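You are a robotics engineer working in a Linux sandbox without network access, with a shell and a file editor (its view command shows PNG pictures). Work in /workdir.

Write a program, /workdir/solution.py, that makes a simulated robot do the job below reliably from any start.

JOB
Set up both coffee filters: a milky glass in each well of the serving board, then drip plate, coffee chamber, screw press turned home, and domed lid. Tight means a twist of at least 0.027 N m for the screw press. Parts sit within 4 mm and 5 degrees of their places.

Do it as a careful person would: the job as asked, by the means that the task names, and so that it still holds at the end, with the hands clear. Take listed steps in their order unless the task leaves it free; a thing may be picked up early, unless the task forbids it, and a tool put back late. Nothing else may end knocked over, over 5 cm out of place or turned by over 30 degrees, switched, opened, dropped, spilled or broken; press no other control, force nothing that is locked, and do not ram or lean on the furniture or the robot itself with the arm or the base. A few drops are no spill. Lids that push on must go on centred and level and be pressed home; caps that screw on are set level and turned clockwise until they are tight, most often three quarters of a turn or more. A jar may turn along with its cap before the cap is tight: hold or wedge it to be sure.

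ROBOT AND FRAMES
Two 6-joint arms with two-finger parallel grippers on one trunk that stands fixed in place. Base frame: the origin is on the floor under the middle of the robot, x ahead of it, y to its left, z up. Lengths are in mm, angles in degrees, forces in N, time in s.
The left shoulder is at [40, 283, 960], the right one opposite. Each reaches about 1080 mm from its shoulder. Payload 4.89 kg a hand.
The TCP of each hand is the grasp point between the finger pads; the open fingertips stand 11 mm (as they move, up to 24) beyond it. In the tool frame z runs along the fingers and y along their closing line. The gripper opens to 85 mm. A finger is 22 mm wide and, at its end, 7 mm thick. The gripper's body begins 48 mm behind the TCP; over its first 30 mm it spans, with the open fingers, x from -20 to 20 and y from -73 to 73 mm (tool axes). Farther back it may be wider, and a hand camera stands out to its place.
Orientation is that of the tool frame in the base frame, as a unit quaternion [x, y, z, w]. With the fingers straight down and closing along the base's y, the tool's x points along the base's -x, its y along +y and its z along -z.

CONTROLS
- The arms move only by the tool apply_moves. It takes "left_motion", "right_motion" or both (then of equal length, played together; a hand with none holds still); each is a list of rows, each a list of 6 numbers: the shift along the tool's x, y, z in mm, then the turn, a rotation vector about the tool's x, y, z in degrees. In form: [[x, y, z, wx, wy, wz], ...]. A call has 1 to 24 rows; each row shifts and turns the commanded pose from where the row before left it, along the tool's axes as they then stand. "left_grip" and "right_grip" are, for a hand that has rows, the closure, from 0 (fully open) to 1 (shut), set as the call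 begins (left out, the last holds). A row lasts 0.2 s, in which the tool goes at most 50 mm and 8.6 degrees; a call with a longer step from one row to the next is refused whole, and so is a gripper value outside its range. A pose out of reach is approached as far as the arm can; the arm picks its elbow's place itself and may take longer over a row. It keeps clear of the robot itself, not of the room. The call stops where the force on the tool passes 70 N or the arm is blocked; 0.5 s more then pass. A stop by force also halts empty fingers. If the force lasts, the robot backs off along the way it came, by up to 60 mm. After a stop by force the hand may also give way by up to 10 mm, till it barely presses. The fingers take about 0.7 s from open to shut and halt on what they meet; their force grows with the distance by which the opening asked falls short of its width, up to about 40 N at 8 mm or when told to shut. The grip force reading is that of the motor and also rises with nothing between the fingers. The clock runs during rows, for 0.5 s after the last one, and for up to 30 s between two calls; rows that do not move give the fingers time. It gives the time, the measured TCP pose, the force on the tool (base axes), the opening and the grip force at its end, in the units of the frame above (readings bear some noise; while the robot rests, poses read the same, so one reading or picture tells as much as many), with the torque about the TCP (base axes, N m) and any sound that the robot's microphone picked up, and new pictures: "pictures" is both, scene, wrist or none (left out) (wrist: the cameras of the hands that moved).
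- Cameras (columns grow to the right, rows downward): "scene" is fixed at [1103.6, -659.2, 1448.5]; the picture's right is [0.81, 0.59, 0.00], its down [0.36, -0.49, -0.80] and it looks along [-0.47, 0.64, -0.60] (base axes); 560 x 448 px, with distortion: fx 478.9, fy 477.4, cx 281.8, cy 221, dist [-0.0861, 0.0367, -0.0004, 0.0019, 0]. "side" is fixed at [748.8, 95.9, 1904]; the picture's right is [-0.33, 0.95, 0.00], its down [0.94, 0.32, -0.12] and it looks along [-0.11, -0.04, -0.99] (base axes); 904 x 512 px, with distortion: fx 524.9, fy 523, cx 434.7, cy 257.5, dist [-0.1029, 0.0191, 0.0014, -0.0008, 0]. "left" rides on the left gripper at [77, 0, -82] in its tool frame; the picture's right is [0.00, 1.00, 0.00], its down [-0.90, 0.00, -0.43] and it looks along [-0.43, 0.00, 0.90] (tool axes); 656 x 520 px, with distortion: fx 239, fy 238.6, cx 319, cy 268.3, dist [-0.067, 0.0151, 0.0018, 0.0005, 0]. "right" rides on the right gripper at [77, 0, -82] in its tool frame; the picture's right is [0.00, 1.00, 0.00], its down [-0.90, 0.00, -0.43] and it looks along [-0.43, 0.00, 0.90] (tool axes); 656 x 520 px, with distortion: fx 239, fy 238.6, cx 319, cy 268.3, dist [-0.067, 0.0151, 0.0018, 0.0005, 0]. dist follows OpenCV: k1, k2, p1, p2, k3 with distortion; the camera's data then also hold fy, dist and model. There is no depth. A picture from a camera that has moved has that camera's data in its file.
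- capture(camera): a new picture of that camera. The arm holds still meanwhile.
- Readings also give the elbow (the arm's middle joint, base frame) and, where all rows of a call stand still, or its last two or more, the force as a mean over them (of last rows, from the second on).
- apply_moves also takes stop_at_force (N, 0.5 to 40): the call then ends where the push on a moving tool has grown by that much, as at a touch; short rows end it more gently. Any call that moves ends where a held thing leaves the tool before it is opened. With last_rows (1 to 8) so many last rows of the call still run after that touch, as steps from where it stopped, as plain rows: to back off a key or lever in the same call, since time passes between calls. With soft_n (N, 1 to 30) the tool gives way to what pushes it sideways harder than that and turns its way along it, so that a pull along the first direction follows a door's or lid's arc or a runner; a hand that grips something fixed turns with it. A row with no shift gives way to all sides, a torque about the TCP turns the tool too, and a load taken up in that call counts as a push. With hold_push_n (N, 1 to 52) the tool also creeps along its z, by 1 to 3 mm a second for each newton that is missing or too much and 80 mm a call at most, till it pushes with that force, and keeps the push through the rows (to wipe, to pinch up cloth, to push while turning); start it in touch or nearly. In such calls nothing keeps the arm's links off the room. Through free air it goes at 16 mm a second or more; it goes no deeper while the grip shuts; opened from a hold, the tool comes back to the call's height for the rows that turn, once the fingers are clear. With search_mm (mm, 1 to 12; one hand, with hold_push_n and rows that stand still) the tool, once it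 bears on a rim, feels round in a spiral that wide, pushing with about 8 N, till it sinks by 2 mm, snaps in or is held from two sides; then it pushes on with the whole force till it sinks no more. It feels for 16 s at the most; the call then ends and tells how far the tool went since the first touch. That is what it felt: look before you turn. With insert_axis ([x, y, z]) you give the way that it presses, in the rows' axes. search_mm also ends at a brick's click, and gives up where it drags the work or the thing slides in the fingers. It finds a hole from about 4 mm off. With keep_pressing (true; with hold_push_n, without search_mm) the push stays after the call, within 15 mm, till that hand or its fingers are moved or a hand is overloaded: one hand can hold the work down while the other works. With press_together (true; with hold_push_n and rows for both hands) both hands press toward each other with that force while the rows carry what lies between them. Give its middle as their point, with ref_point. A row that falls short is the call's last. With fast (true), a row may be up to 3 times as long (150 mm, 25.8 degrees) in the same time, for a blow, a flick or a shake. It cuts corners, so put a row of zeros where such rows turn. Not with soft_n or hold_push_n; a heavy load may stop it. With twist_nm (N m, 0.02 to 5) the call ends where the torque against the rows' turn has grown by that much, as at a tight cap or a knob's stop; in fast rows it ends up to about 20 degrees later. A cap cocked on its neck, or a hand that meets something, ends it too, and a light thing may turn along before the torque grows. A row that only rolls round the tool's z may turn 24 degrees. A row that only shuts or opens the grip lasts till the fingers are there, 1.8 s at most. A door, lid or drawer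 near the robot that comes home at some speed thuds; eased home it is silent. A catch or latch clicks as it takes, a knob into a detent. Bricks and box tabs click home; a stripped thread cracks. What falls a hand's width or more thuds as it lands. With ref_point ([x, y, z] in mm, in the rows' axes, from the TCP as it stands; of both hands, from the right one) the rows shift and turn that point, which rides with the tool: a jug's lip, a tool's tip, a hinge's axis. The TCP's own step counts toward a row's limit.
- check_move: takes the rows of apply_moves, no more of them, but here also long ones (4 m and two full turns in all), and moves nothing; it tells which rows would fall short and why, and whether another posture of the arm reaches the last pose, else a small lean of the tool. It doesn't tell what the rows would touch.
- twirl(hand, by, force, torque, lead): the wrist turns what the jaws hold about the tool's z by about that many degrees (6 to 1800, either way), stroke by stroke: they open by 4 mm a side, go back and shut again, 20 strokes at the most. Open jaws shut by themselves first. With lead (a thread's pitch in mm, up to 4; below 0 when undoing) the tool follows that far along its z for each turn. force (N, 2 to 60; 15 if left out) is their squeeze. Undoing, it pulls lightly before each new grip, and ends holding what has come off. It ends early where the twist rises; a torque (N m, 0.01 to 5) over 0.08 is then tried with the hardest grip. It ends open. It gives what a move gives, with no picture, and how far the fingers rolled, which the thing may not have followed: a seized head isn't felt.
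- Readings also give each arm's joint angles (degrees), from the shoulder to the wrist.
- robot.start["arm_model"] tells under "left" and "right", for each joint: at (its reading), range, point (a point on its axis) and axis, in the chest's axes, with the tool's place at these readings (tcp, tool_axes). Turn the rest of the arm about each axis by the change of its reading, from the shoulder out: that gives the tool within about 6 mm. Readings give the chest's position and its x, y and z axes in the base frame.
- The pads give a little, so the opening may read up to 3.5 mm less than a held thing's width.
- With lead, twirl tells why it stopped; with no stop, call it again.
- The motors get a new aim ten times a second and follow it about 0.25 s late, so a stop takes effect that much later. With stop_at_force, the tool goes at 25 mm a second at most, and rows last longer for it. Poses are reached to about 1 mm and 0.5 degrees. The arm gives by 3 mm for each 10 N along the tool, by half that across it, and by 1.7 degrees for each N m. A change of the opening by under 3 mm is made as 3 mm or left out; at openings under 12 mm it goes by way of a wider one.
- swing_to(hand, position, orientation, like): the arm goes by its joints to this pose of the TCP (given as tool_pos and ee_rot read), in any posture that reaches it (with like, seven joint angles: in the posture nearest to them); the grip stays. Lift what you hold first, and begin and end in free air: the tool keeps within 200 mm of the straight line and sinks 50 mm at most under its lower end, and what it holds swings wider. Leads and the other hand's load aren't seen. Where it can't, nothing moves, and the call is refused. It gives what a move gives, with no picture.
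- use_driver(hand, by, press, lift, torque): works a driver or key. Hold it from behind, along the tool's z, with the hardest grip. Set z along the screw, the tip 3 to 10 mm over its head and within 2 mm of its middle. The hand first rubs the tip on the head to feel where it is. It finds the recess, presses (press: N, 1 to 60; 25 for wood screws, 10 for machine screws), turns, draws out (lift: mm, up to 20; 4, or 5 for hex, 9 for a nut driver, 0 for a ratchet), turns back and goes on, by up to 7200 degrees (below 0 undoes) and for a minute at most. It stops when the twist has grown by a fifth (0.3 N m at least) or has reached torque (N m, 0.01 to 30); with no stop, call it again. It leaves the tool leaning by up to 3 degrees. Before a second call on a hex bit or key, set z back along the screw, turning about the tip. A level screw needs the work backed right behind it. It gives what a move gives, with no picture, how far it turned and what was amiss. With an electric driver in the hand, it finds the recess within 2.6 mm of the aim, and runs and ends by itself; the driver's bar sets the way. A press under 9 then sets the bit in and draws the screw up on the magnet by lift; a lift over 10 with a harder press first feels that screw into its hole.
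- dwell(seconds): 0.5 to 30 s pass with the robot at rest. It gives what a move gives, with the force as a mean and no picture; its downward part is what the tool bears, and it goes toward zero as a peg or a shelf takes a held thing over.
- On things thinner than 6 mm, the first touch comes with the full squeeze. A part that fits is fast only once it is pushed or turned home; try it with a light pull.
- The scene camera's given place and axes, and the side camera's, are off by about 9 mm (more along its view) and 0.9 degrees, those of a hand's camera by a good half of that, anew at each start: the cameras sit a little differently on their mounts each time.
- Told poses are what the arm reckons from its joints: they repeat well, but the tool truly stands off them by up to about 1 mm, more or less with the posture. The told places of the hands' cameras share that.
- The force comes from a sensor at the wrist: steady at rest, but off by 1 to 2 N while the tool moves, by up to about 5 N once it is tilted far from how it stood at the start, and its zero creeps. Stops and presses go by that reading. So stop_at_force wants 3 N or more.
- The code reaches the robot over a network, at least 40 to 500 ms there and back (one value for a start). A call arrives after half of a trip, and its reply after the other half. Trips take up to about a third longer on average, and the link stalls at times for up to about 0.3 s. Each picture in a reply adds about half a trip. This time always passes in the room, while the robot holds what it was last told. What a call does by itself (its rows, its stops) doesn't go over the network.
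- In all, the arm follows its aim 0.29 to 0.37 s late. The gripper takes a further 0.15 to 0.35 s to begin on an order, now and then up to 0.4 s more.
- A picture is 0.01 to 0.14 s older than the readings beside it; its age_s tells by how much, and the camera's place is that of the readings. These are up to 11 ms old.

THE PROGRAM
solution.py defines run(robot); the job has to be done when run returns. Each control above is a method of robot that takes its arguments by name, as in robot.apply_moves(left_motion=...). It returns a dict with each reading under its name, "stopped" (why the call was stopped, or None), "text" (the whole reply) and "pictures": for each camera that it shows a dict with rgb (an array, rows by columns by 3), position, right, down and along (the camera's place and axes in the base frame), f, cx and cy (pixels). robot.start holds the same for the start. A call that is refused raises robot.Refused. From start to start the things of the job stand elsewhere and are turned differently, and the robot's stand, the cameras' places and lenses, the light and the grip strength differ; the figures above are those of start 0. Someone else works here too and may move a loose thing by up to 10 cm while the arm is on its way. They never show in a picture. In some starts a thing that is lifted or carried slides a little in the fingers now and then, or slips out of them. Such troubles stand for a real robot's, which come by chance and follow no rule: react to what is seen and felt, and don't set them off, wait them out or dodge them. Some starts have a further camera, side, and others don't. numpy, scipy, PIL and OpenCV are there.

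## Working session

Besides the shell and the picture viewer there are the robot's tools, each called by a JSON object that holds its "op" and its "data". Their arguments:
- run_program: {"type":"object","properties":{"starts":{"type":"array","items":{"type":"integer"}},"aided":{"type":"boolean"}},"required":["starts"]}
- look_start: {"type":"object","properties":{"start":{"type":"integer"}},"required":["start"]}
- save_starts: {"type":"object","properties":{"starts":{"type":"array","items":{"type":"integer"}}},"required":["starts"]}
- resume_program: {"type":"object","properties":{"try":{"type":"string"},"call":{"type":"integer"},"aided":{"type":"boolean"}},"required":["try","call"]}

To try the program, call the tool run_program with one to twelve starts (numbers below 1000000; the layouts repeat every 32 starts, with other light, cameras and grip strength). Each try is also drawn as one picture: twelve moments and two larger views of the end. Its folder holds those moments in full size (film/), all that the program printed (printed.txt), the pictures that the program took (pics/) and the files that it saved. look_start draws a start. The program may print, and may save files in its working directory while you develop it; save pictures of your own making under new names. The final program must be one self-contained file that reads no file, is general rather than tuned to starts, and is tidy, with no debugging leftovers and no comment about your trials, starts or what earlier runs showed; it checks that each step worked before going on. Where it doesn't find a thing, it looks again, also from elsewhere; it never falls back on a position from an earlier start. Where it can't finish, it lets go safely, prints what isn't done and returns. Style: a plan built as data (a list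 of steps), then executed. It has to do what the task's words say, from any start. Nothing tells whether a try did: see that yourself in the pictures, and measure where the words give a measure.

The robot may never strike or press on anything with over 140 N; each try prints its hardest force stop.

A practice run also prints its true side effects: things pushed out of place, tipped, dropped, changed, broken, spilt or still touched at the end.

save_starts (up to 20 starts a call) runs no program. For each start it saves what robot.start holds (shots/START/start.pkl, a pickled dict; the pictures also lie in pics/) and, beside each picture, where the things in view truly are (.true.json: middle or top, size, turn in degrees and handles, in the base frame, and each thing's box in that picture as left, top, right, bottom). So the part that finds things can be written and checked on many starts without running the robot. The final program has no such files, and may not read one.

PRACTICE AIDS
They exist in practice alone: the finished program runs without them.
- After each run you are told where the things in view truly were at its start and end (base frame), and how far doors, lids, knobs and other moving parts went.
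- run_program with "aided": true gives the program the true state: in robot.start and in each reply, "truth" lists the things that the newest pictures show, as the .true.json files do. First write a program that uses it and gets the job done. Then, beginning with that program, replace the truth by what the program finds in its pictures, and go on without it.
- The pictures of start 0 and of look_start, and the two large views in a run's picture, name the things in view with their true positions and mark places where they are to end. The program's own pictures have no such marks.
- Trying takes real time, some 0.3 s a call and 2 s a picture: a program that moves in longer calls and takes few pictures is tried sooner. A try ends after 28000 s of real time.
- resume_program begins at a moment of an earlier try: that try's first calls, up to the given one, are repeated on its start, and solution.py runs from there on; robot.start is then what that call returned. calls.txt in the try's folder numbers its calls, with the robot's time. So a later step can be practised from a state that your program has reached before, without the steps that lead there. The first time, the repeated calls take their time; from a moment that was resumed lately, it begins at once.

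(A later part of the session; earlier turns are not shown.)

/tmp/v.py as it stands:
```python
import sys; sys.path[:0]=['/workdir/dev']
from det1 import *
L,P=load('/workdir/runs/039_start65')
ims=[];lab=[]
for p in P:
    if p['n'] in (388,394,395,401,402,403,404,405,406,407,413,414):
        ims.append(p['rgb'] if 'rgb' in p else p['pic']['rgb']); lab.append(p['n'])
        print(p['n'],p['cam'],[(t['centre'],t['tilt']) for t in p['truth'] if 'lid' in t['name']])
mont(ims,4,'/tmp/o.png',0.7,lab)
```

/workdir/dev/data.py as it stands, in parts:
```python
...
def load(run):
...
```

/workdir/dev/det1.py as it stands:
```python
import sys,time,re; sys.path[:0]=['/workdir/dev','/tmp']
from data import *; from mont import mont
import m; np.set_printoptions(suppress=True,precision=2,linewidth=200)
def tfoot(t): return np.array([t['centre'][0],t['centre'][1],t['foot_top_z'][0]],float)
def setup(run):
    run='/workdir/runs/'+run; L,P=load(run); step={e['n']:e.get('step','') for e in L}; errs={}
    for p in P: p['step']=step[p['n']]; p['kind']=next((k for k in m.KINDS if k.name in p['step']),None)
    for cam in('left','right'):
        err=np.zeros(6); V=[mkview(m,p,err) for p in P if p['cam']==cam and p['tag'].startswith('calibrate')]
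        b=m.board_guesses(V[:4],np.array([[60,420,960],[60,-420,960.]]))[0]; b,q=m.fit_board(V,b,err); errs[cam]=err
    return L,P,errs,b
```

View /tmp/o.png

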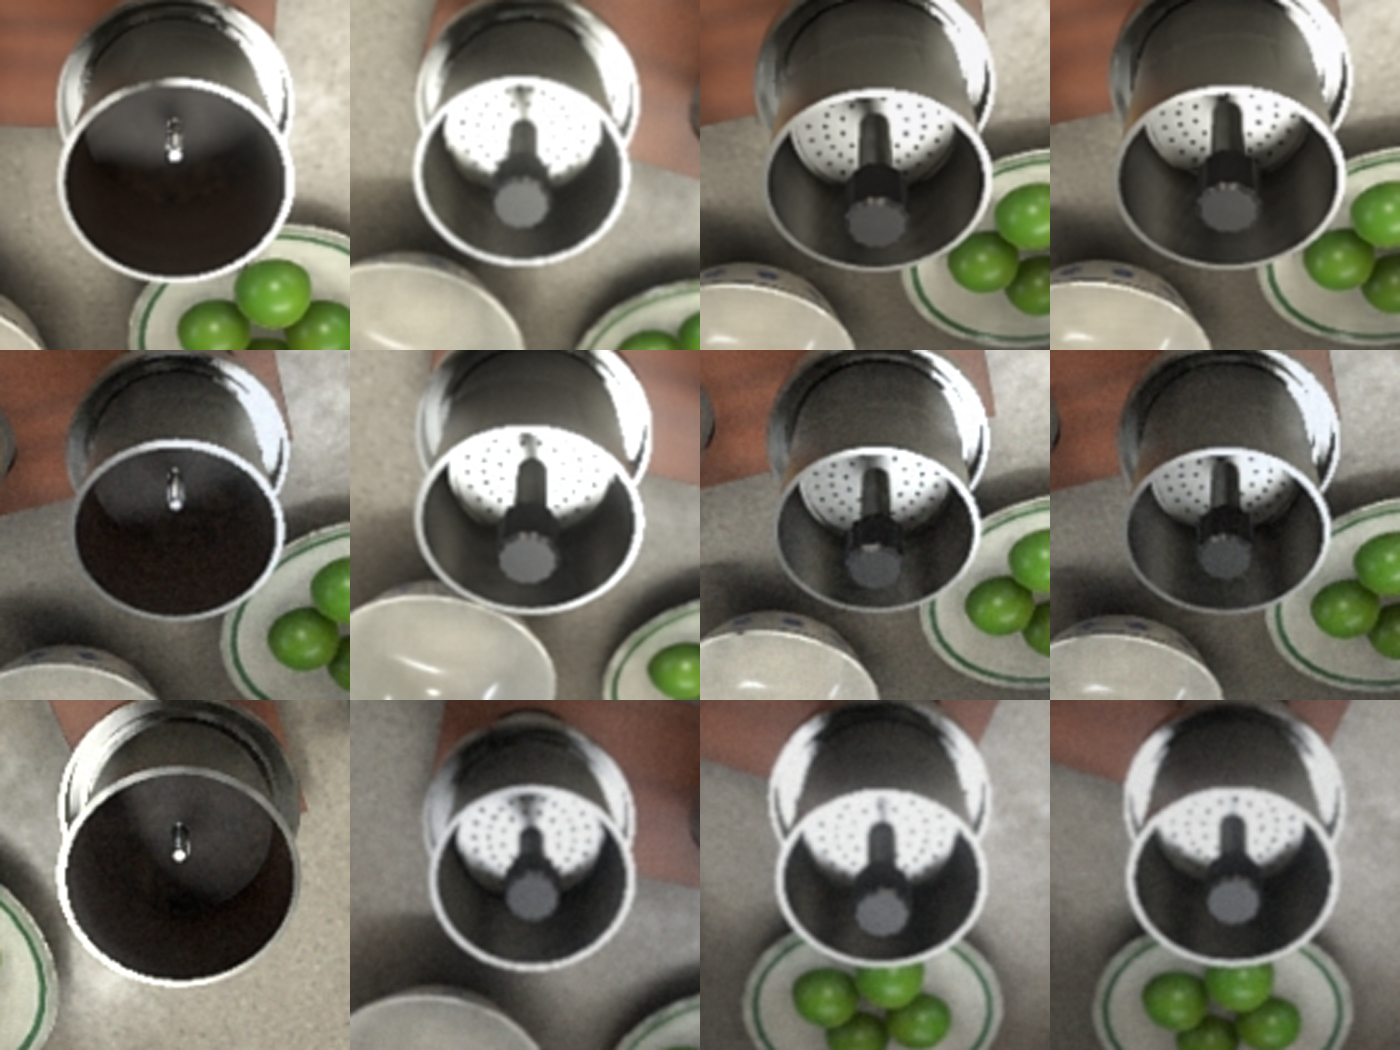

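```bash
cd /workdir && sed -i "s/p\['rgb'\] if 'rgb' in p else p\['pic'\]\['rgb'\]/picture(p)['rgb']/" /tmp/v.py && python3 /tmp/v.py
```

```text
388 left [([740.0, -26.0, 818.0], 0), ([583.0, -155.0, 968.0], 0)]
394 right [([769.0, -155.0, 1009.0], 1), ([583.0, -155.0, 968.0], 0)]
395 right [([699.0, -154.0, 985.0], 1), ([583.0, -155.0, 968.0], 0)]
401 right [([698.0, -155.0, 968.0], 0), ([583.0, -155.0, 968.0], 0)]
402 right [([698.0, -155.0, 968.0], 0), ([583.0, -155.0, 968.0], 0)]
403 right [([698.0, -155.0, 968.0], 0), ([583.0, -155.0, 968.0], 0)]
404 right [([698.0, -155.0, 968.0], 0), ([583.0, -155.0, 968.0], 0)]
405 right [([698.0, -155.0, 968.0], 0), ([583.0, -155.0, 968.0], 0)]
406 right [([768.0, -154.0, 1008.0], 0), ([524.0, -78.0, 819.0], 133)]
407 right [([698.0, -155.0, 986.0], 0), ([524.0, -78.0, 819.0], 133)]
413 right [([699.0, -154.0, 968.0], 0), ([524.0, -78.0, 819.0], 133)]
414 right [([699.0, -154.0, 968.0], 0), ([524.0, -78.0, 819.0], 133)]
```

View /tmp/o.png

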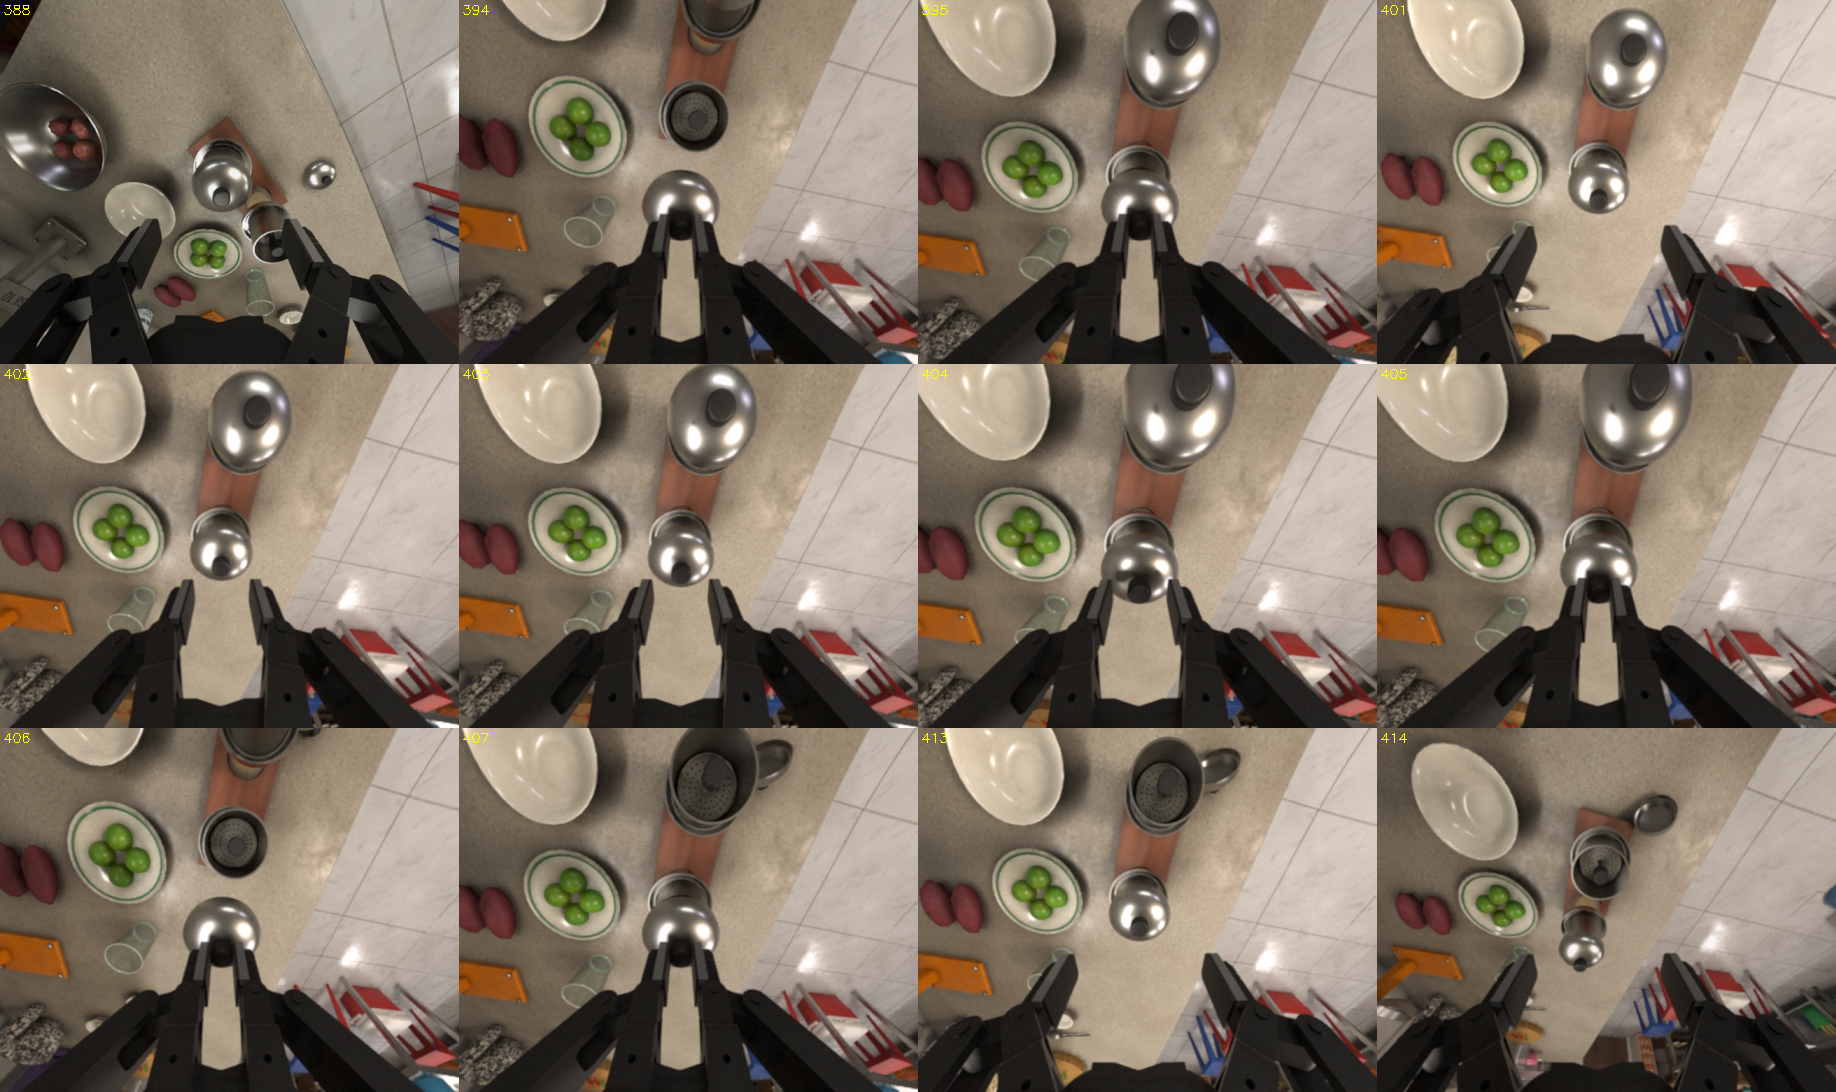

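```bash
cd /workdir && cat > /tmp/t.py <<'EOF'
import pickle,numpy as np
from scipy.spatial.transform import Rotation as Ro
np.set_printoptions(suppress=True,precision=1,linewidth=200)
L=pickle.load(open('runs/039_start65/log.pkl','rb'))
for n in (405,406):
    e=[x for x in L if x['n']==n][0]; r=e['reply']
    print(r['text']); print({k:v for k,v in e['args'].items() if 'motion' not in k})
r=[x for x in L if x['n']==405][0]['reply']; p=np.array(r['right_tool_pos']); A=Ro.from_quat(r['right_ee_rot']).as_matrix()
for row in e['args']['right_motion']:
    p=p+A@row[:3]; A=A@Ro.from_rotvec(row[3:],degrees=True).as_matrix(); print(p,np.array(row))
EOF
python3 /tmp/t.py; grep -h "MOVED" runs/0[23]*/trace.txt | head -40
```

```text
t: 914.2
left_tool_pos: [428.9, 377.5, 1069.2]
left_ee_rot: [0.002, 1.0, 0.002, 0.002]
left_contact_force: [-1.4, 0.0, 0.5]
left_mean force: [-1.37, 0.13, 0.65]
left_ft_torque: [0.04, -0.21, 0.02]
left_grip_width: 85.1
left_grip_force: 0.0
left_joint angles: [-14.5, -19.7, 0.0, 117.0, 97.5, 90.1, -14.7]
left_elbow: [-77.1, 377.1, 1360.1]
right_tool_pos: [698.5, -154.9, 1000.2]
right_ee_rot: [-0.096, 0.995, -0.002, 0.002]
right_contact_force: [0.1, 0.1, 0.9]
right_mean force: [0.19, -0.13, 0.98]
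right_ft_torque: [0.01, 0.0, 0.03]
right_grip_width: 16.7
right_grip_force: 25.4
right_joint angles: [11.5, 27.7, 0.0, 76.3, 104.2, 90.2, 0.4]
right_elbow: [252.0, -373.9, 1335.9]
right joints allow a turn about the tool's z of: [170.0, -170.0]
chest position: [0.2, -0.2, 960.1]
chest axes: [[1.0, 0.0, 0.0], [0.0, 1.0, 0.0], [0.0, 0.0, 1.0]]
{'right_grip': 1.0, 'pictures': 'wrist'}
t: 916.8
left_tool_pos: [428.9, 377.4, 1069.2]
left_ee_rot: [0.002, 1.0, 0.002, 0.002]
left_contact_force: [-1.3, 0.1, 0.7]
left_mean force: [-1.54, -0.04, 0.67]
left_ft_torque: [0.02, -0.2, 0.02]
left_grip_width: 85.1
left_grip_force: 0.2
left_joint angles: [-14.5, -19.7, 0.0, 117.0, 97.5, 90.1, -14.7]
left_elbow: [-77.1, 377.1, 1360.1]
right_tool_pos: [768.6, -154.0, 1040.7]
right_ee_rot: [-0.1, 0.995, 0.0, 0.003]
right_contact_force: [-0.4, -0.4, -0.1]
right_mean force: [-0.11, -0.21, -0.02]
right_ft_torque: [0.04, -0.06, 0.01]
right_grip_width: 16.7
right_grip_force: 26.3
right_joint angles: [10.4, 36.3, 0.0, 56.6, 93.4, 90.0, -1.2]
right_elbow: [306.1, -368.0, 1301.9]
right joints allow a turn about the tool's z of: [170.0, -170.0]
chest position: [0.2, -0.2, 960.1]
chest axes: [[1.0, 0.0, 0.0], [0.0, 1.0, 0.0], [0.0, 0.0, 1.0]]
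heard: thud
{'pictures': 'wrist'}
[ 698.5 -154.9 1008.5] [-0.  -0.  -8.3 -0.2  0.   0. ]
[ 698.5 -154.9 1025. ] [ -0.1   0.  -16.5   0.    0.    0. ]
[ 714.7 -154.7 1036.3] [-15.9  -3.  -11.2  -0.   -0.1  -0.1]
[ 744.4 -154.5 1036.2] [-29.2  -5.5   0.2  -0.   -0.1  -0.2]
[ 764.2 -154.3 1036.2] [-19.5  -3.7   0.1  -0.   -0.1  -0.1]
[ 768.3 -154.3 1041.1] [-4.  -0.8 -4.9 -0.  -0.  -0. ]
[ 768.3 -154.3 1041.1] [0. 0. 0. 0. 0. 0.]
[ 768.3 -154.3 1041.1] [0. 0. 0. 0. 0. 0.]
 32   134s   MOVED milky glass [ 808.  -147.2  799.7] [ 893.6 -130.8  799.7] err [ 1.6 -0.8  0.2] tilt 0
 96   313s   MOVED screw press [712.7 -50.1 799.5] [ 688.5 -144.   799.5] err [-0.5  2.  -0. ] tilt 0
 20   102s   MOVED milky glass [844.9 185.8 799.5] [890.  221.2 799.5] err [1.  1.2 0. ] tilt 0
 24   121s   MOVED screw press [731.3  97.4 799.1] [750.9 144.2 799.1] err [-0.1  1.2 -0.4] tilt 0
 32   129s   MOVED domed lid [ 704.7 -157.8  799.7] [ 665.3 -171.3  799.7] err [-0.7  0.7  0.2] tilt 0
121   384s   MOVED coffee chamber [782.  218.4 799.7] [736.7 282.3 799.7] err [-1.3  0.3 -0.3] tilt 0
335   892s   MOVED domed lid [695.8 183.3 799.7] [755.6 237.2 799.7] err [-0.4  1.2  0.2] tilt 0
 57   183s   MOVED drip plate [ 456.7 -192.7  800. ] [ 428.9 -216.3  800. ] err [ 1.9 -1.3  0.5] tilt 0
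188   579s   MOVED coffee chamber [ 956.2 -181.4  800. ] [ 988.9 -162.4  800. ] err [ 1.9 -1.4  0. ] tilt 0
 32   131s   MOVED milky glass [ 897.9 -128.9  799.3] [ 893.3 -191.2  799.3] err [ 1.3 -1.2 -0.2] tilt 0
 71   239s   MOVED drip plate [ 892.8 -254.7  799.3] [ 893.6 -271.4  799.3] err [ 1.6 -1.4 -0.2] tilt 0
 98   312s   MOVED drip plate [864.6 220.1 799.3] [863.2 200.5 799.3] err [ 0.2 -0.5 -0.2] tilt 0
125   387s   MOVED coffee chamber [ 742.2 -292.8  799.3] [ 768.6 -316.   799.3] err [ 0.6 -1.  -0.7] tilt 0
152   465s   MOVED coffee chamber [885.5 125.8 799.3] [908.2 203.2 799.3] err [ 0.2  0.2 -0.7] tilt 0
 21   105s   MOVED milky glass [ 835.1 -168.7  799.9] [ 927.4 -174.8  799.9] err [0.4 0.2 0.4] tilt 0
 62   198s   MOVED drip plate [ 899.4 -160.2  799.9] [ 906.3 -227.2  799.9] err [ 0.3 -0.2  0.4] tilt 0
 44   414s   MOVED drip plate [850.3 319.7 799.1] [829.1 283.3 799.1] err [ 1.1  0.3 -0.4] tilt 0
 60   218s   MOVED drip plate [867.4 318.7 799.6] [792.4 265.7 799.6] err [-0.6 -0.3  0.1] tilt 0
 33   135s   MOVED milky glass [804.  128.1 800.3] [884.4 127.3 800.3] err [-0.6  0.3  0.8] tilt 0
 76   257s   MOVED drip plate [881.7 272.9 800. ] [872.5 347.7 800. ] err [-0.5 -0.3  0.5] tilt 0
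 59   192s   MOVED drip plate [780.3 430.1 799.5] [802.6 356.8 799.5] err [ 0.6 -0.2  0. ] tilt 0
 33   143s   MOVED milky glass [805.8 107.  799.1] [875.2 145.4 799.1] err [ 0.2  1.4 -0.4] tilt 0
 72   259s   MOVED coffee chamber [ 738.2 -318.5  799.4] [ 816.3 -318.1  799.4] err [-0.7 -0.1 -0.6] tilt 0
 24   107s   MOVED milky glass [ 840.9 -239.4  799.7] [ 894.9 -211.   799.7] err [-0.1 -1.   0.2] tilt 0
 36   154s   MOVED milky glass [891.  226.4 800.4] [844.4 147.8 800.4] err [ 0.4 -0.2  0.9] tilt 0
 36   143s   MOVED milky glass [844.2 184.9 799.7] [904.9 146.5 799.7] err [-0.1 -0.5  0.2] tilt 0
 33   133s   MOVED drip plate [885.7 375.  800.4] [869.1 293.3 800.4] err [-15.9 -81.7   0.9] tilt 0
 33   133s   MOVED milky glass [752.1 178.6 800.4] [811.1 260.4 800.4] err [ 1.1  0.4 -0.1] tilt 0
 34   136s   MOVED drip plate [869.1 293.3 800.4] [885.7 375.7 800.4] err [0.7 0.7 0.9] tilt 0
```

View /workdir/runs/039_start65/film.png

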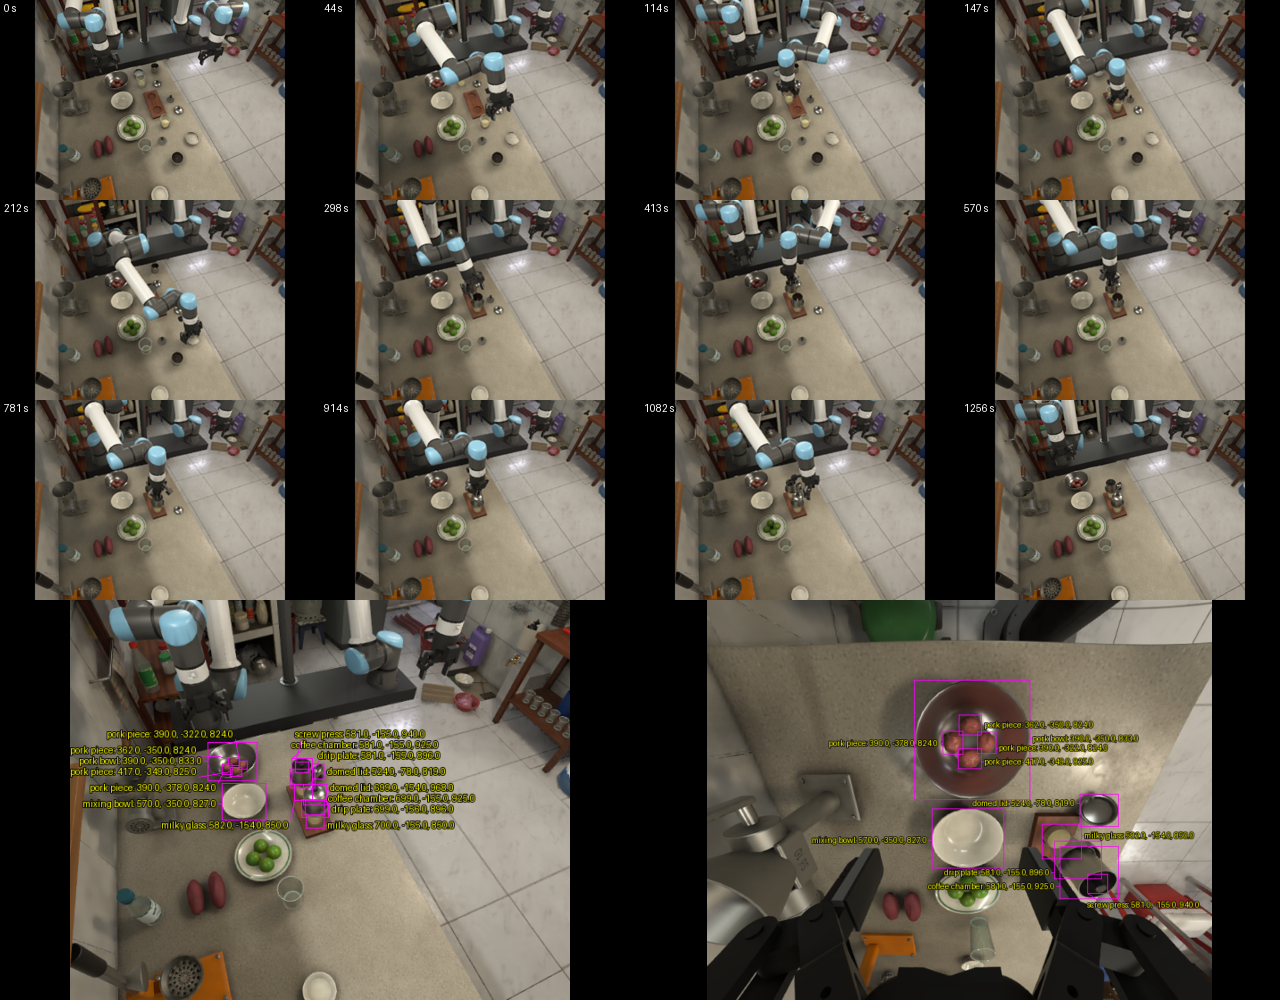

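```bash
cd /workdir && grep -c MOVED runs/039_start65/trace.txt runs/038_start65/trace.txt; sed -n '403,409p' runs/039_start65/calls.txt | cut -c1-200; python3 - <<'EOF'
import pickle
L=pickle.load(open('runs/039_start65/log.pkl','rb'))
e=[x for x in L if x['n']==406][0]
open('solution.py','w').write('''
ROWS=%r
def show(tag,r):
    print(tag,r.get('t'),[l for l in r['text'].split('\\n') if 'heard' in l],r.get('right_tool_pos'),r.get('right_contact_force'),[(t['name'][-5:],t['centre'],t['tilt']) for t in r.get('truth') or [] if t['name'] in('domed lid','coffee chamber')])
def run(robot):
    show('start',robot.start)
    for row in ROWS:
        show('row',robot.apply_moves(right_motion=[row],pictures='both'))
''' % (e['args']['right_motion'],))
EOF
```

```text
runs/039_start65/trace.txt:0
runs/038_start65/trace.txt:0
403 909.5 s apply_moves
404 912.2 s apply_moves
405 914.2 s apply_moves
406 916.8 s apply_moves
407 919.5 s apply_moves
408 921.0 s apply_moves
409 923.2 s apply_moves
```

{"op": "resume_program", "data": {"try": "039_start65", "call": 405, "aided": true}}

```text
start 65: the program ran to its end; ended at 925 s after 8 calls; force stops 0; side effects: filter lid is still touched; picture: runs/040_start65/film.png
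truly, at the start (base frame, mm): milky glass middle [807.0, -146.0, 842.0], turned 22.0 degrees; drip plate middle [947.0, -36.0, 809.0], turned -16.0 degrees; coffee chamber middle [1026.0, -167.0, 830.0], turned 34.0 degrees; domed lid middle [740.0, -26.0, 818.0], turned 170.0 degrees; milky glass middle [448.0, -186.0, 842.0], turned 104.0 degrees; drip plate middle [332.0, -175.0, 809.0], turned 171.0 degrees; coffee chamber middle [347.0, -48.0, 830.0], turned -14.0 degrees; domed lid middle [478.0, -78.0, 818.0], turned 80.0 degrees; screw press middle [896.0, -199.0, 823.0], turned 18.0 degrees; screw press middle [643.0, -42.0, 823.0], turned -42.0 degrees; pork piece middle [417.0, -349.0, 825.0], turned 90.0 degrees; pork bowl middle [390.0, -350.0, 833.0], turned -180.0 degrees; pork piece middle [390.0, -378.0, 824.0], turned 0.0 degrees; mixing bowl middle [570.0, -350.0, 827.0], turned -180.0 degrees; pork piece middle [390.0, -322.0, 824.0], turned -180.0 degrees; pork piece middle [362.0, -350.0, 824.0], turned -90.0 degrees
truly, at the end (base frame, mm): milky glass middle [700.0, -155.0, 850.0], turned 21.0 degrees; drip plate middle [699.0, -156.0, 896.0], turned -122.0 degrees; coffee chamber middle [699.0, -155.0, 925.0], turned -62.0 degrees; domed lid middle [767.0, -154.0, 1008.0], turned 161.0 degrees; milky glass middle [582.0, -154.0, 850.0], turned 111.0 degrees; drip plate middle [581.0, -155.0, 896.0], turned 110.0 degrees; coffee chamber middle [581.0, -155.0, 925.0], turned -66.0 degrees; domed lid middle [586.0, -20.0, 819.0], turned -152.0 degrees; screw press middle [699.0, -155.0, 940.0], turned -78.0 degrees; screw press middle [581.0, -155.0, 940.0], turned -112.0 degrees; serving board middle [641.0, -155.0, 809.0], turned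 180.0 degrees; lime half middle [760.0, -309.0, 820.0], turned -180.0 degrees; juice glass middle [915.0, -300.0, 848.0], turned -180.0 degrees; lime half middle [792.0, -340.0, 821.0], turned 90.0 degrees; lime half middle [728.0, -340.0, 821.0], turned -90.0 degrees; lime plate middle [760.0, -340.0, 812.0], turned -180.0 degrees
truly, parts that move: utensil drawer slides from 0 (shut) to 315 (open) mm: 0 at the start, 0 to 0 on the way, 0 at the end; spoon drawer slides from 0 (shut) to 315 (open) mm: 0 at the start, 0 to 0 on the way, 0 at the end
start 914.2 [] [698.6, -154.9, 1000.1] [0.1, 0.1, 0.9] [('amber', [699.0, -155.0, 925.0], 0), ('d lid', [698.0, -155.0, 968.0], 0), ('amber', [582.0, -154.0, 925.0], 0), ('d lid', [583.0, -155.0, 968.0], 0)]
row 915.4 ['heard: thud'] [698.6, -155.0, 1007.7] [0.4, -0.1, -0.1] [('amber', [699.0, -155.0, 925.0], 0), ('d lid', [698.0, -155.0, 975.0], 0), ('amber', [581.0, -155.0, 925.0], 0), ('d lid', [564.0, -75.0, 857.0], 81)]
row 916.7 [] [698.7, -155.0, 1024.9] [0.1, -0.3, -0.5] [('amber', [699.0, -155.0, 925.0], 0), ('d lid', [698.0, -155.0, 992.0], 0), ('amber', [581.0, -155.0, 925.0], 0), ('d lid', [588.0, -19.0, 819.0], 133)]
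row 918.0 [] [714.4, -155.0, 1035.9] [-0.2, -0.2, -0.3] [('amber', [699.0, -155.0, 925.0], 0), ('d lid', [714.0, -155.0, 1003.0], 0), ('amber', [581.0, -155.0, 925.0], 0), ('d lid', [586.0, -20.0, 819.0], 133)]
row 919.4 [] [744.2, -154.2, 1036.2] [-0.2, -0.3, 0.1] [('amber', [699.0, -155.0, 925.0], 0), ('d lid', [744.0, -154.0, 1004.0], 0), ('amber', [581.0, -155.0, 925.0], 0), ('d lid', [586.0, -20.0, 819.0], 133)]
row 920.7 [] [764.4, -154.4, 1035.0] [-0.1, -0.2, -0.1] [('amber', [699.0, -155.0, 925.0], 0), ('d lid', [764.0, -154.0, 1003.0], 0), ('amber', [581.0, -155.0, 925.0], 0), ('d lid', [586.0, -20.0, 819.0], 133)]
row 922.0 [] [767.7, -154.6, 1040.5] [-0.1, 0.0, -0.1] [('amber', [699.0, -155.0, 925.0], 0), ('d lid', [767.0, -154.0, 1008.0], 0), ('amber', [581.0, -155.0, 925.0], 0), ('d lid', [586.0, -20.0, 819.0], 133)]
row 923.3 [] [767.7, -154.6, 1040.6] [0.0, 0.0, -0.1] [('amber', [699.0, -155.0, 925.0], 0), ('d lid', [767.0, -154.0, 1008.0], 0), ('amber', [581.0, -155.0, 925.0], 0), ('d lid', [586.0, -20.0, 819.0], 133)]
row 924.6 [] [767.7, -154.6, 1040.6] [-0.1, -0.1, -0.2] [('amber', [699.0, -155.0, 925.0], 0), ('d lid', [767.0, -154.0, 1008.0], 0), ('amber', [581.0, -155.0, 925.0], 0), ('d lid', [586.0, -20.0, 819.0], 133)]
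```

```bash
cd /workdir && cat > solution.py <<'EOF'
def show(tag,r):
    print(tag,r.get('t'),[l for l in r['text'].split('\n') if 'heard' in l],r.get('right_tool_pos'),r.get('right_contact_force'),[(t['name'][-5:],t['centre'],t['tilt']) for t in r.get('truth') or [] if t['name'] in('domed lid','coffee chamber')])
def run(robot):
    Z=[0]*6
    go=lambda tag,rows,**k: show(tag,robot.apply_moves(right_motion=rows,pictures='both',**k))
    go('still',[Z]*2)
    go('still',[Z]*20)
    go('open',[Z],right_grip=0.5)
    go('up',[[0,0,-8,0,0,0],Z])
    go('down',[[0,0,8,0,0,0],Z])
    go('shut',[Z],right_grip=1)
    for i in range(6): go('lift',[[0,0,-1.5,0,0,0],Z])
    go('lift',[[0,0,-15,0,0,0],Z])
EOF
```

```text
(no output)
```

{"op": "resume_program", "data": {"try": "039_start65", "call": 405, "aided": true}}

```text
start 65: the program ran to its end; ended at 938 s after 13 calls; force stops 0; side effects: filter lid is still touched; picture: runs/041_start65/film.png
truly, at the start (base frame, mm): milky glass middle [807.0, -146.0, 842.0], turned 22.0 degrees; drip plate middle [947.0, -36.0, 809.0], turned -16.0 degrees; coffee chamber middle [1026.0, -167.0, 830.0], turned 34.0 degrees; domed lid middle [740.0, -26.0, 818.0], turned 170.0 degrees; milky glass middle [448.0, -186.0, 842.0], turned 104.0 degrees; drip plate middle [332.0, -175.0, 809.0], turned 171.0 degrees; coffee chamber middle [347.0, -48.0, 830.0], turned -14.0 degrees; domed lid middle [478.0, -78.0, 818.0], turned 80.0 degrees; screw press middle [896.0, -199.0, 823.0], turned 18.0 degrees; screw press middle [643.0, -42.0, 823.0], turned -42.0 degrees; pork piece middle [417.0, -349.0, 825.0], turned 90.0 degrees; pork bowl middle [390.0, -350.0, 833.0], turned -180.0 degrees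; pork piece middle [390.0, -378.0, 824.0], turned 0.0 degrees; mixing bowl middle [570.0, -350.0, 827.0], turned -180.0 degrees; pork piece middle [390.0, -322.0, 824.0], turned -180.0 degrees; pork piece middle [362.0, -350.0, 824.0], turned -90.0 degrees
truly, at the end (base frame, mm): milky glass middle [700.0, -155.0, 850.0], turned 21.0 degrees; drip plate middle [699.0, -156.0, 896.0], turned -122.0 degrees; coffee chamber middle [699.0, -155.0, 925.0], turned -62.0 degrees; domed lid middle [698.0, -155.0, 992.0], turned 161.0 degrees; milky glass middle [582.0, -154.0, 850.0], turned 111.0 degrees; drip plate middle [581.0, -155.0, 896.0], turned 110.0 degrees; coffee chamber middle [581.0, -155.0, 925.0], turned -66.0 degrees; domed lid middle [564.0, -57.0, 819.0], turned -25.0 degrees; screw press middle [699.0, -155.0, 940.0], turned -78.0 degrees; screw press middle [581.0, -155.0, 940.0], turned -112.0 degrees; serving board middle [641.0, -155.0, 809.0], turned 180.0 degrees; lime half middle [760.0, -309.0, 820.0], turned -180.0 degrees; lime half middle [728.0, -340.0, 821.0], turned -90.0 degrees; lime plate middle [760.0, -340.0, 812.0], turned -180.0 degrees; lime half middle [792.0, -340.0, 821.0], turned 90.0 degrees; lime half middle [760.0, -371.0, 820.0], turned 0.0 degrees
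 [698.6, -154.9, 1000.1] [0.1, -0.1, 1.0] [('amber', [699.0, -155.0, 925.0], 0), ('d lid', [698.0, -155.0, 968.0], 0), ('amber', [581.0, -155.0, 925.0], 0), ('d lid', [564.0, -57.0, 819.0], 133)]
open 922.6 [] [698.6, -154.9, 1000.1] [0.1, -0.2, 0.8] [('amber', [699.0, -155.0, 925.0], 0), ('d lid', [698.0, -155.0, 968.0], 0), ('amber', [581.0, -155.0, 925.0], 0), ('d lid', [564.0, -57.0, 819.0], 133)]
up 924.1 [] [698.7, -154.9, 1007.8] [0.2, -0.2, -0.2] [('amber', [699.0, -155.0, 925.0], 0), ('d lid', [698.0, -155.0, 968.0], 0), ('amber', [581.0, -155.0, 925.0], 0), ('d lid', [564.0, -57.0, 819.0], 133)]
down 925.6 [] [698.7, -154.9, 999.6] [0.0, -0.3, 0.8] [('amber', [699.0, -155.0, 925.0], 0), ('d lid', [698.0, -155.0, 968.0], 0), ('amber', [581.0, -155.0, 925.0], 0), ('d lid', [564.0, -57.0, 819.0], 133)]
shut 927.5 [] [698.7, -154.9, 999.7] [0.1, -0.2, 0.9] [('amber', [699.0, -155.0, 925.0], 0), ('d lid', [698.0, -155.0, 968.0], 0), ('amber', [581.0, -155.0, 925.0], 0), ('d lid', [564.0, -57.0, 819.0], 133)]
lift 929.0 [] [698.9, -154.9, 1001.4] [-0.1, -0.2, 0.2] [('amber', [699.0, -155.0, 925.0], 0), ('d lid', [698.0, -155.0, 969.0], 0), ('amber', [581.0, -155.0, 925.0], 0), ('d lid', [564.0, -57.0, 819.0], 133)]
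lift 930.5 [] [698.9, -155.0, 1002.9] [-0.2, -0.2, 0.2] [('amber', [699.0, -155.0, 925.0], 0), ('d lid', [698.0, -155.0, 971.0], 0), ('amber', [581.0, -155.0, 925.0], 0), ('d lid', [564.0, -57.0, 819.0], 133)]
lift 932.0 [] [699.0, -154.9, 1004.6] [0.1, 0.0, -0.2] [('amber', [699.0, -155.0, 925.0], 0), ('d lid', [698.0, -155.0, 972.0], 0), ('amber', [581.0, -155.0, 925.0], 0), ('d lid', [564.0, -57.0, 819.0], 133)]
lift 933.5 [] [698.8, -155.0, 1005.5] [-0.1, -0.2, 0.0] [('amber', [699.0, -155.0, 925.0], 0), ('d lid', [698.0, -155.0, 973.0], 0), ('amber', [581.0, -155.0, 925.0], 0), ('d lid', [564.0, -57.0, 819.0], 133)]
lift 935.0 [] [698.9, -154.9, 1007.3] [-0.1, -0.3, -0.1] [('amber', [699.0, -155.0, 925.0], 0), ('d lid', [698.0, -155.0, 975.0], 0), ('amber', [581.0, -155.0, 925.0], 0), ('d lid', [564.0, -57.0, 819.0], 133)]
lift 936.6 [] [699.0, -154.9, 1008.7] [-0.2, -0.4, -0.3] [('amber', [699.0, -155.0, 925.0], 0), ('d lid', [698.0, -155.0, 977.0], 0), ('amber', [581.0, -155.0, 925.0], 0), ('d lid', [564.0, -57.0, 819.0], 133)]
lift 938.1 [] [699.1, -154.9, 1023.6] [0.2, -0.1, -0.3] [('amber', [699.0, -155.0, 925.0], 0), ('d lid', [698.0, -155.0, 992.0], 0), ('amber', [581.0, -155.0, 925.0], 0), ('d lid', [564.0, -57.0, 819.0], 133)]
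```

```bash
cd /workdir && head -3 runs/041_start65/printed.txt | cut -c1-330; cat > solution.py <<'EOF'
def show(tag,r):
    print(tag,r.get('t'),[l for l in r['text'].split('\n') if 'heard' in l],[(t['centre'],t['tilt']) for t in r.get('truth') or [] if t['name'] in('domed lid',)])
def run(robot):
    Z=[0]*6
    go=lambda tag,rows,**k: show(tag,robot.apply_moves(right_motion=rows,pictures='wrist',**k))
    for i in range(8): go('still',[Z])
    for i in range(6): go('still',[Z]*24)
    go('shut',[Z],right_grip=1)
    for i in range(4): go('still',[Z])
EOF
```

```text
still 915.6 ['heard: thud'] [698.6, -154.9, 1000.1] [0.2, -0.2, 1.0] [('amber', [699.0, -155.0, 925.0], 0), ('d lid', [698.0, -155.0, 968.0], 0), ('amber', [581.0, -155.0, 925.0], 0), ('d lid', [539.0, -50.0, 824.0], 145)]
still 920.7 [] [698.6, -154.9, 1000.1] [0.1, -0.1, 1.0] [('amber', [699.0, -155.0, 925.0], 0), ('d lid', [698.0, -155.0, 968.0], 0), ('amber', [581.0, -155.0, 925.0], 0), ('d lid', [564.0, -57.0, 819.0], 133)]
open 922.6 [] [698.6, -154.9, 1000.1] [0.1, -0.2, 0.8] [('amber', [699.0, -155.0, 925.0], 0), ('d lid', [698.0, -155.0, 968.0], 0), ('amber', [581.0, -155.0, 925.0], 0), ('d lid', [564.0, -57.0, 819.0], 133)]
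```

{"op": "resume_program", "data": {"try": "039_start65", "call": 404, "aided": true}}

```text
start 65: the program ran to its end; ended at 963 s after 19 calls; force stops 0; side effects: filter lid is still touched; picture: runs/042_start65/film.png
truly, at the start (base frame, mm): milky glass middle [807.0, -146.0, 842.0], turned 22.0 degrees; drip plate middle [947.0, -36.0, 809.0], turned -16.0 degrees; coffee chamber middle [1026.0, -167.0, 830.0], turned 34.0 degrees; domed lid middle [740.0, -26.0, 818.0], turned 170.0 degrees; milky glass middle [448.0, -186.0, 842.0], turned 104.0 degrees; drip plate middle [332.0, -175.0, 809.0], turned 171.0 degrees; coffee chamber middle [347.0, -48.0, 830.0], turned -14.0 degrees; domed lid middle [478.0, -78.0, 818.0], turned 80.0 degrees; screw press middle [896.0, -199.0, 823.0], turned 18.0 degrees; screw press middle [643.0, -42.0, 823.0], turned -42.0 degrees; pork piece middle [417.0, -349.0, 825.0], turned 90.0 degrees; pork bowl middle [390.0, -350.0, 833.0], turned -180.0 degrees; pork piece middle [390.0, -378.0, 824.0], turned 0.0 degrees; mixing bowl middle [570.0, -350.0, 827.0], turned -180.0 degrees; pork piece middle [390.0, -322.0, 824.0], turned -180.0 degrees; pork piece middle [362.0, -350.0, 824.0], turned -90.0 degrees
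truly, at the end (base frame, mm): milky glass middle [700.0, -155.0, 850.0], turned 21.0 degrees; drip plate middle [699.0, -156.0, 896.0], turned -122.0 degrees; coffee chamber middle [699.0, -154.0, 925.0], turned -62.0 degrees; domed lid middle [698.0, -155.0, 968.0], turned 161.0 degrees; milky glass middle [582.0, -154.0, 850.0], turned 111.0 degrees; drip plate middle [581.0, -153.0, 896.0], turned 110.0 degrees; coffee chamber middle [582.0, -154.0, 925.0], turned -68.0 degrees; domed lid middle [583.0, -155.0, 968.0], turned 82.0 degrees; screw press middle [699.0, -154.0, 940.0], turned -78.0 degrees; screw press middle [582.0, -154.0, 940.0], turned -114.0 degrees; serving board middle [641.0, -155.0, 809.0], turned 180.0 degrees; lime half middle [760.0, -309.0, 820.0], turned -180.0 degrees; lime half middle [728.0, -340.0, 821.0], turned -90.0 degrees; lime plate middle [760.0, -340.0, 812.0], turned -180.0 degrees; lime half middle [792.0, -340.0, 821.0], turned 90.0 degrees; lime half middle [760.0, -371.0, 820.0], turned 0.0 degrees
truly, parts that move: utensil drawer slides from 0 (shut) to 315 (open) mm: 0 at the start, 0 to 0 on the way, 0 at the end; spoon drawer slides from 0 (shut) to 315 (open) mm: 0 at the start, 0 to 0 on the way, 0 at the end
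still 913.4 [] [([698.0, -155.0, 968.0], 0), ([583.0, -155.0, 968.0], 0)]
still 914.6 [] [([698.0, -155.0, 968.0], 0), ([583.0, -155.0, 968.0], 0)]
still 915.8 [] [([698.0, -155.0, 968.0], 0), ([583.0, -155.0, 968.0], 0)]
still 917.0 [] [([698.0, -155.0, 968.0], 0), ([583.0, -155.0, 968.0], 0)]
still 918.2 [] [([698.0, -155.0, 968.0], 0), ([583.0, -155.0, 968.0], 0)]
still 919.4 [] [([698.0, -155.0, 968.0], 0), ([583.0, -155.0, 968.0], 0)]
still 920.6 [] [([698.0, -155.0, 968.0], 0), ([583.0, -155.0, 968.0], 0)]
still 921.8 [] [([698.0, -155.0, 968.0], 0), ([583.0, -155.0, 968.0], 0)]
still 927.5 [] [([698.0, -155.0, 968.0], 0), ([583.0, -155.0, 968.0], 0)]
still 933.4 [] [([698.0, -155.0, 968.0], 0), ([583.0, -155.0, 968.0], 0)]
still 939.1 [] [([698.0, -155.0, 968.0], 0), ([583.0, -155.0, 968.0], 0)]
still 945.0 [] [([698.0, -155.0, 968.0], 0), ([583.0, -155.0, 968.0], 0)]
still 950.7 [] [([698.0, -155.0, 968.0], 0), ([583.0, -155.0, 968.0], 0)]
still 956.6 [] [([698.0, -155.0, 968.0], 0), ([583.0, -155.0, 968.0], 0)]
shut 958.4 [] [([698.0, -155.0, 968.0], 0), ([583.0, -155.0, 968.0], 0)]
still 959.6 [] [([698.0, -155.0, 968.0], 0), ([583.0, -155.0, 968.0], 0)]
still 960.7 [] [([698.0, -155.0, 968.0], 0), ([583.0, -155.0, 968.0], 0)]
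still 962.0 [] [([698.0, -155.0, 968.0], 0), ([583.0, -155.0, 968.0], 0)]
still 963.1 [] [([698.0, -155.0, 968.0], 0), ([583.0, -155.0, 968.0], 0)]
```

```bash
cd /workdir && cat > dev/creep.py <<'EOF'
import pickle,sys,glob,numpy as np
names=('milky glass','drip plate','coffee chamber','screw press','domed lid')
tot=0; ev=0
for run in sys.argv[1:]:
    try: L=pickle.load(open(run+'/log.pkl','rb'))
    except Exception: continue
    B=[t for e in L for t in (e['reply'].get('truth') or []) if t['name']=='serving board']
    if not B: continue
    b=B[0]; a=np.radians(b.get('turn',b.get('yaw',0)) if not isinstance(b.get('turn',0),dict) else 0)
    if run==sys.argv[1]: print(b)
    key=[k for k in b if 'turn' in k or 'yaw' in k][0]; a=np.radians(b[key])
    wells=[np.array(b['centre'][:2])+s*58*np.array([np.cos(a),np.sin(a)]) for s in(-1,1)]
    last=[{},{}]
    for e in L:
        r=e['reply']
        if 'left_tool_pos' not in r: continue
        for w,well in enumerate(wells):
            if any(np.linalg.norm(np.array(r[s+'_tool_pos'][:2])-well)<45 and r[s+'_tool_pos'][2]<1030 for s in('left','right')): last[w]={}; continue
            if not e['pics']: continue
            ch=[]
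            for t in r.get('truth') or []:
                if t['name'] in names and np.linalg.norm(np.array(t['centre'][:2])-well)<8:
                    cur=np.r_[t['centre'],t[key],r['t']]
                    if t['name'] in last[w]:
                        d=cur-last[w][t['name']]; d[3]=(d[3]+180)%360-180
                        if t['name']=='milky glass': tot+=d[4]
                        if abs(d[:4]).max()>1.5: ch.append((t['name'][-5:],d.round(0).tolist()))
                    last[w][t['name']]=cur
            if ch: ev+=1; print(run[5:],e['n'],r['t'],'well',w,len(last[w]),ch)
print(tot,ev)
EOF
python3 dev/creep.py runs/039_start65 runs/03[2-8]_* 2>&1 | cut -c1-260 | tail -60
```

```text
{'name': 'serving board', 'centre': [640.0, -155.0, 809.0], 'size': [210.0, 94.0, 18.0], 'yaw': -180.0, 'tilt': 0, 'foot_top_z': [800.0, 818.0]}
039_start65 406 916.8 well 1 5 [('plate', [0.0, -2.0, 0.0, 0.0, 3.0]), ('amber', [-1.0, -1.0, 0.0, 2.0, 3.0]), ('press', [-1.0, -1.0, 0.0, 2.0, 3.0])]
036_start41 357 817.5 well 1 5 [('d lid', [-1.0, 2.0, 0.0, 0.0, 10.0])]
21210.200000000015 2
```

```bash
cd /workdir && ls dev; grep -ln "best_turnover" dev/*.py; grep -E "part |clutter" runs/039_start65/trace.txt | head -24
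```

```text
aided1.py
aided2.py
calls.py
creep.py
data.py
det0.py
det1.py
e0.npy
e1.py
e2.py
e3.py
e4.py
e5.py
ed.py
exp_peck.py
exp_peck2.py
exp_twist.py
fallen.py
fallen2.py
final_off.py
holdstat.py
holdtest.py
holdtest2.py
lib0.py
mkresume.py
mont.py
presstest.py
rec.py
stubview.py
trace.py
vis0.py
x_aside.py
x_drop.py
x_drop2.py
x_drop3.py
x_lean.py
x_reset.py
x_undo.py
dev/fallen2.py
dev/trace.py
 19    74s    part milky glass [ 807.2 -144.2  799.4]
 19    74s    part milky glass [ 447.6 -184.8  799.4]
 19    74s    part drip plate [ 331.7 -173.8  799.4]
 19    74s    part drip plate [945.5 -33.3 799.4]
 19    74s    part coffee chamber [1025.4 -165.6  799.4]
 19    74s    part coffee chamber [346.1 -46.5 799.4]
 19    74s    part screw press [ 895.6 -197.5  799.4]
 19    74s    part screw press [642.4 -40.1 799.4]
 19    74s    part domed lid [739.7 -23.7 799.4]
 19    74s    part domed lid [477.4 -77.1 799.4]
 19    74s    clutter [ 759.2 -337.8   80.   829.4]
 19    74s    clutter [ 570.2 -346.8   71.   859.4]
 19    74s    clutter [1146.2 -307.8   41.   829.4]
 19    74s    clutter [ 915.2 -298.8   35.   894.4]
 19    74s    clutter [ 390.2 -349.8   86.   869.4]
 19    74s    clutter [1083.2 -292.8   38.   879.4]
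```

```bash
cd /workdir && cat dev/fallen2.py; cat dev/x_drop3.py
```

```text
import sys; sys.path[:0]=['/workdir/dev']
from det1 import *
import itertools
class Rb: pass
CASES=[('025_start1',115),('025_start1',131),('025_start1',217),('025_start1',414),('025_start2',180),('025_start3',96),('024_start9',149),('025_start2',99),('025_start2',126),('025_start2',153)]
def cases(which):
  cache={}
  if which=='new':
    for run,n in CASES:
      if run not in cache: cache={run:setup(run)}
      L,P,errs,b=cache[run]
      yield run,L,P,errs,b,[p for p in P if p['n']<n and p['tag'].endswith('search/look_at/look_from')][-4:]
  else:
    for run in ['019_start9','021_start0','021_start1','021_start2','021_start3','022_start4','022_start5','022_start6']:
      L,P,errs,b=setup(run); Q=[p for p in P if p['tag'].endswith('look_at/look_from') and p['n']>20 and p['kind']]
      for step,G in itertools.groupby(Q,key=lambda p:p['step']): yield run,L,P,errs,b,list(G)[:4]
if __name__=='__main__':
  for run,L,P,errs,b,G in cases(sys.argv[1]):
    k=G[0]['kind']; V=[mkview(m,p,errs[p['cam']]) for p in G]
    mid=np.mean([v.on_level([v.centre+[0,-55]],800)[0] for v in V],axis=0); T=[]
    for p in G:
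        for t in p['truth']:
            if not any(o['name']==t['name'] and np.linalg.norm(np.array(o['centre'])-t['centre'])<15 for o in T): T.append(t)
    t=min([t for t in T if t['name']==k.name],key=lambda t:np.linalg.norm(t['centre']-mid)-t['tilt'])
    if run=='025_start3': mid=mid+[0,110,0]
    others=[m.Part(kk,tfoot(o)) for o in T for kk in m.KINDS if o['name']==kk.name and o is not t]
    rb=Rb(); rb.start=dict(L[0]['reply'],pictures={q['cam']:picture(q) for q in P if q['n']==0})
    w=m.World(top=b[2]); w.stacks=[{m.WELL:m.Part(m.WELL,x)} for x in m.wells_of(b)]
    A={(o['name'],tuple(np.round(np.array(o['centre'][:2])/30))):o for q in P if q['n']<20 for o in q['truth']}
    w.places=[tfoot(o) for o in A.values() if any(o['name']==kk.name for kk in m.KINDS)]; w.loose=others
    w.clutter=np.array([[*o['centre'][:2],max(o['size'][:2])/2,o['foot_top_z'][1]] for o in A.values() if any(s in o['name'] for s in('bowl','lime plate','juice','dish'))])
    t0=time.time(); S=m.Part(k,mid); F=m.find_fallen(V,w,S,m.fallen_guesses(V,w,S,mid,150))
    print(run,G[0]['n'],k.name,t['tilt'],['%.0f %s %.2f'%(p.tilt(),np.round(p.middle()-t['centre']),m.fit_any_way(V,p)[1]) for p in F],'%.0fs'%(time.time()-t0),flush=True)
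    if not F: continue
    p=F[0]; w.loose=others+[p]; arms=[m.Arm(rb,s,w) for s in('left','right')]
    if p.tilt()>12:
        try: y=m.best_turnover(arms,p,[]); print('     ',y.arm.side,'%.0f'%y.cost,np.round(y.take),y.pitch and round(y.pitch),np.round(y.put))
        except m.Unfinished as e: print('      no way')
# practice only: lets go of parts at a random point of their first carry, to exercise the recovery
_glide=Arm.glide; _sight=Job.sight_seat; _dropped=set(); _armed=[]
def _glide_drop(arm,path,pace=40.0,**o):
    if _armed and len(arm.load):
        rng=np.random.default_rng(int(arm.pose[0]*1000)%9973+R.n); hold=_armed.pop()
        path=np.array(path); way=np.r_[0,np.cumsum(np.linalg.norm(np.diff(path[:,:3],axis=0),axis=1))]
        cut=max(2,np.searchsorted(way,rng.uniform(0.1,0.95)*way[-1]))
        _glide(arm,path[:cut],pace); arm.grip(85)
        R.say('LET GO',hold.kind.name,hold.foot(),loud=True)
        raise Slipped('test')
    return _glide(arm,path,pace,**o)
def _sight_drop(job,stack):
    if job.hold.part not in _dropped and job.hold.kind in DROP_KINDS:
        _dropped.add(job.hold.part); _armed.append(job.hold)
    _sight(job,stack)
DROP_KINDS=(PLATE,CHAMBER,PRESS,LID)
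Job.sight_seat=_sight_drop; Arm.glide=_glide_drop
```

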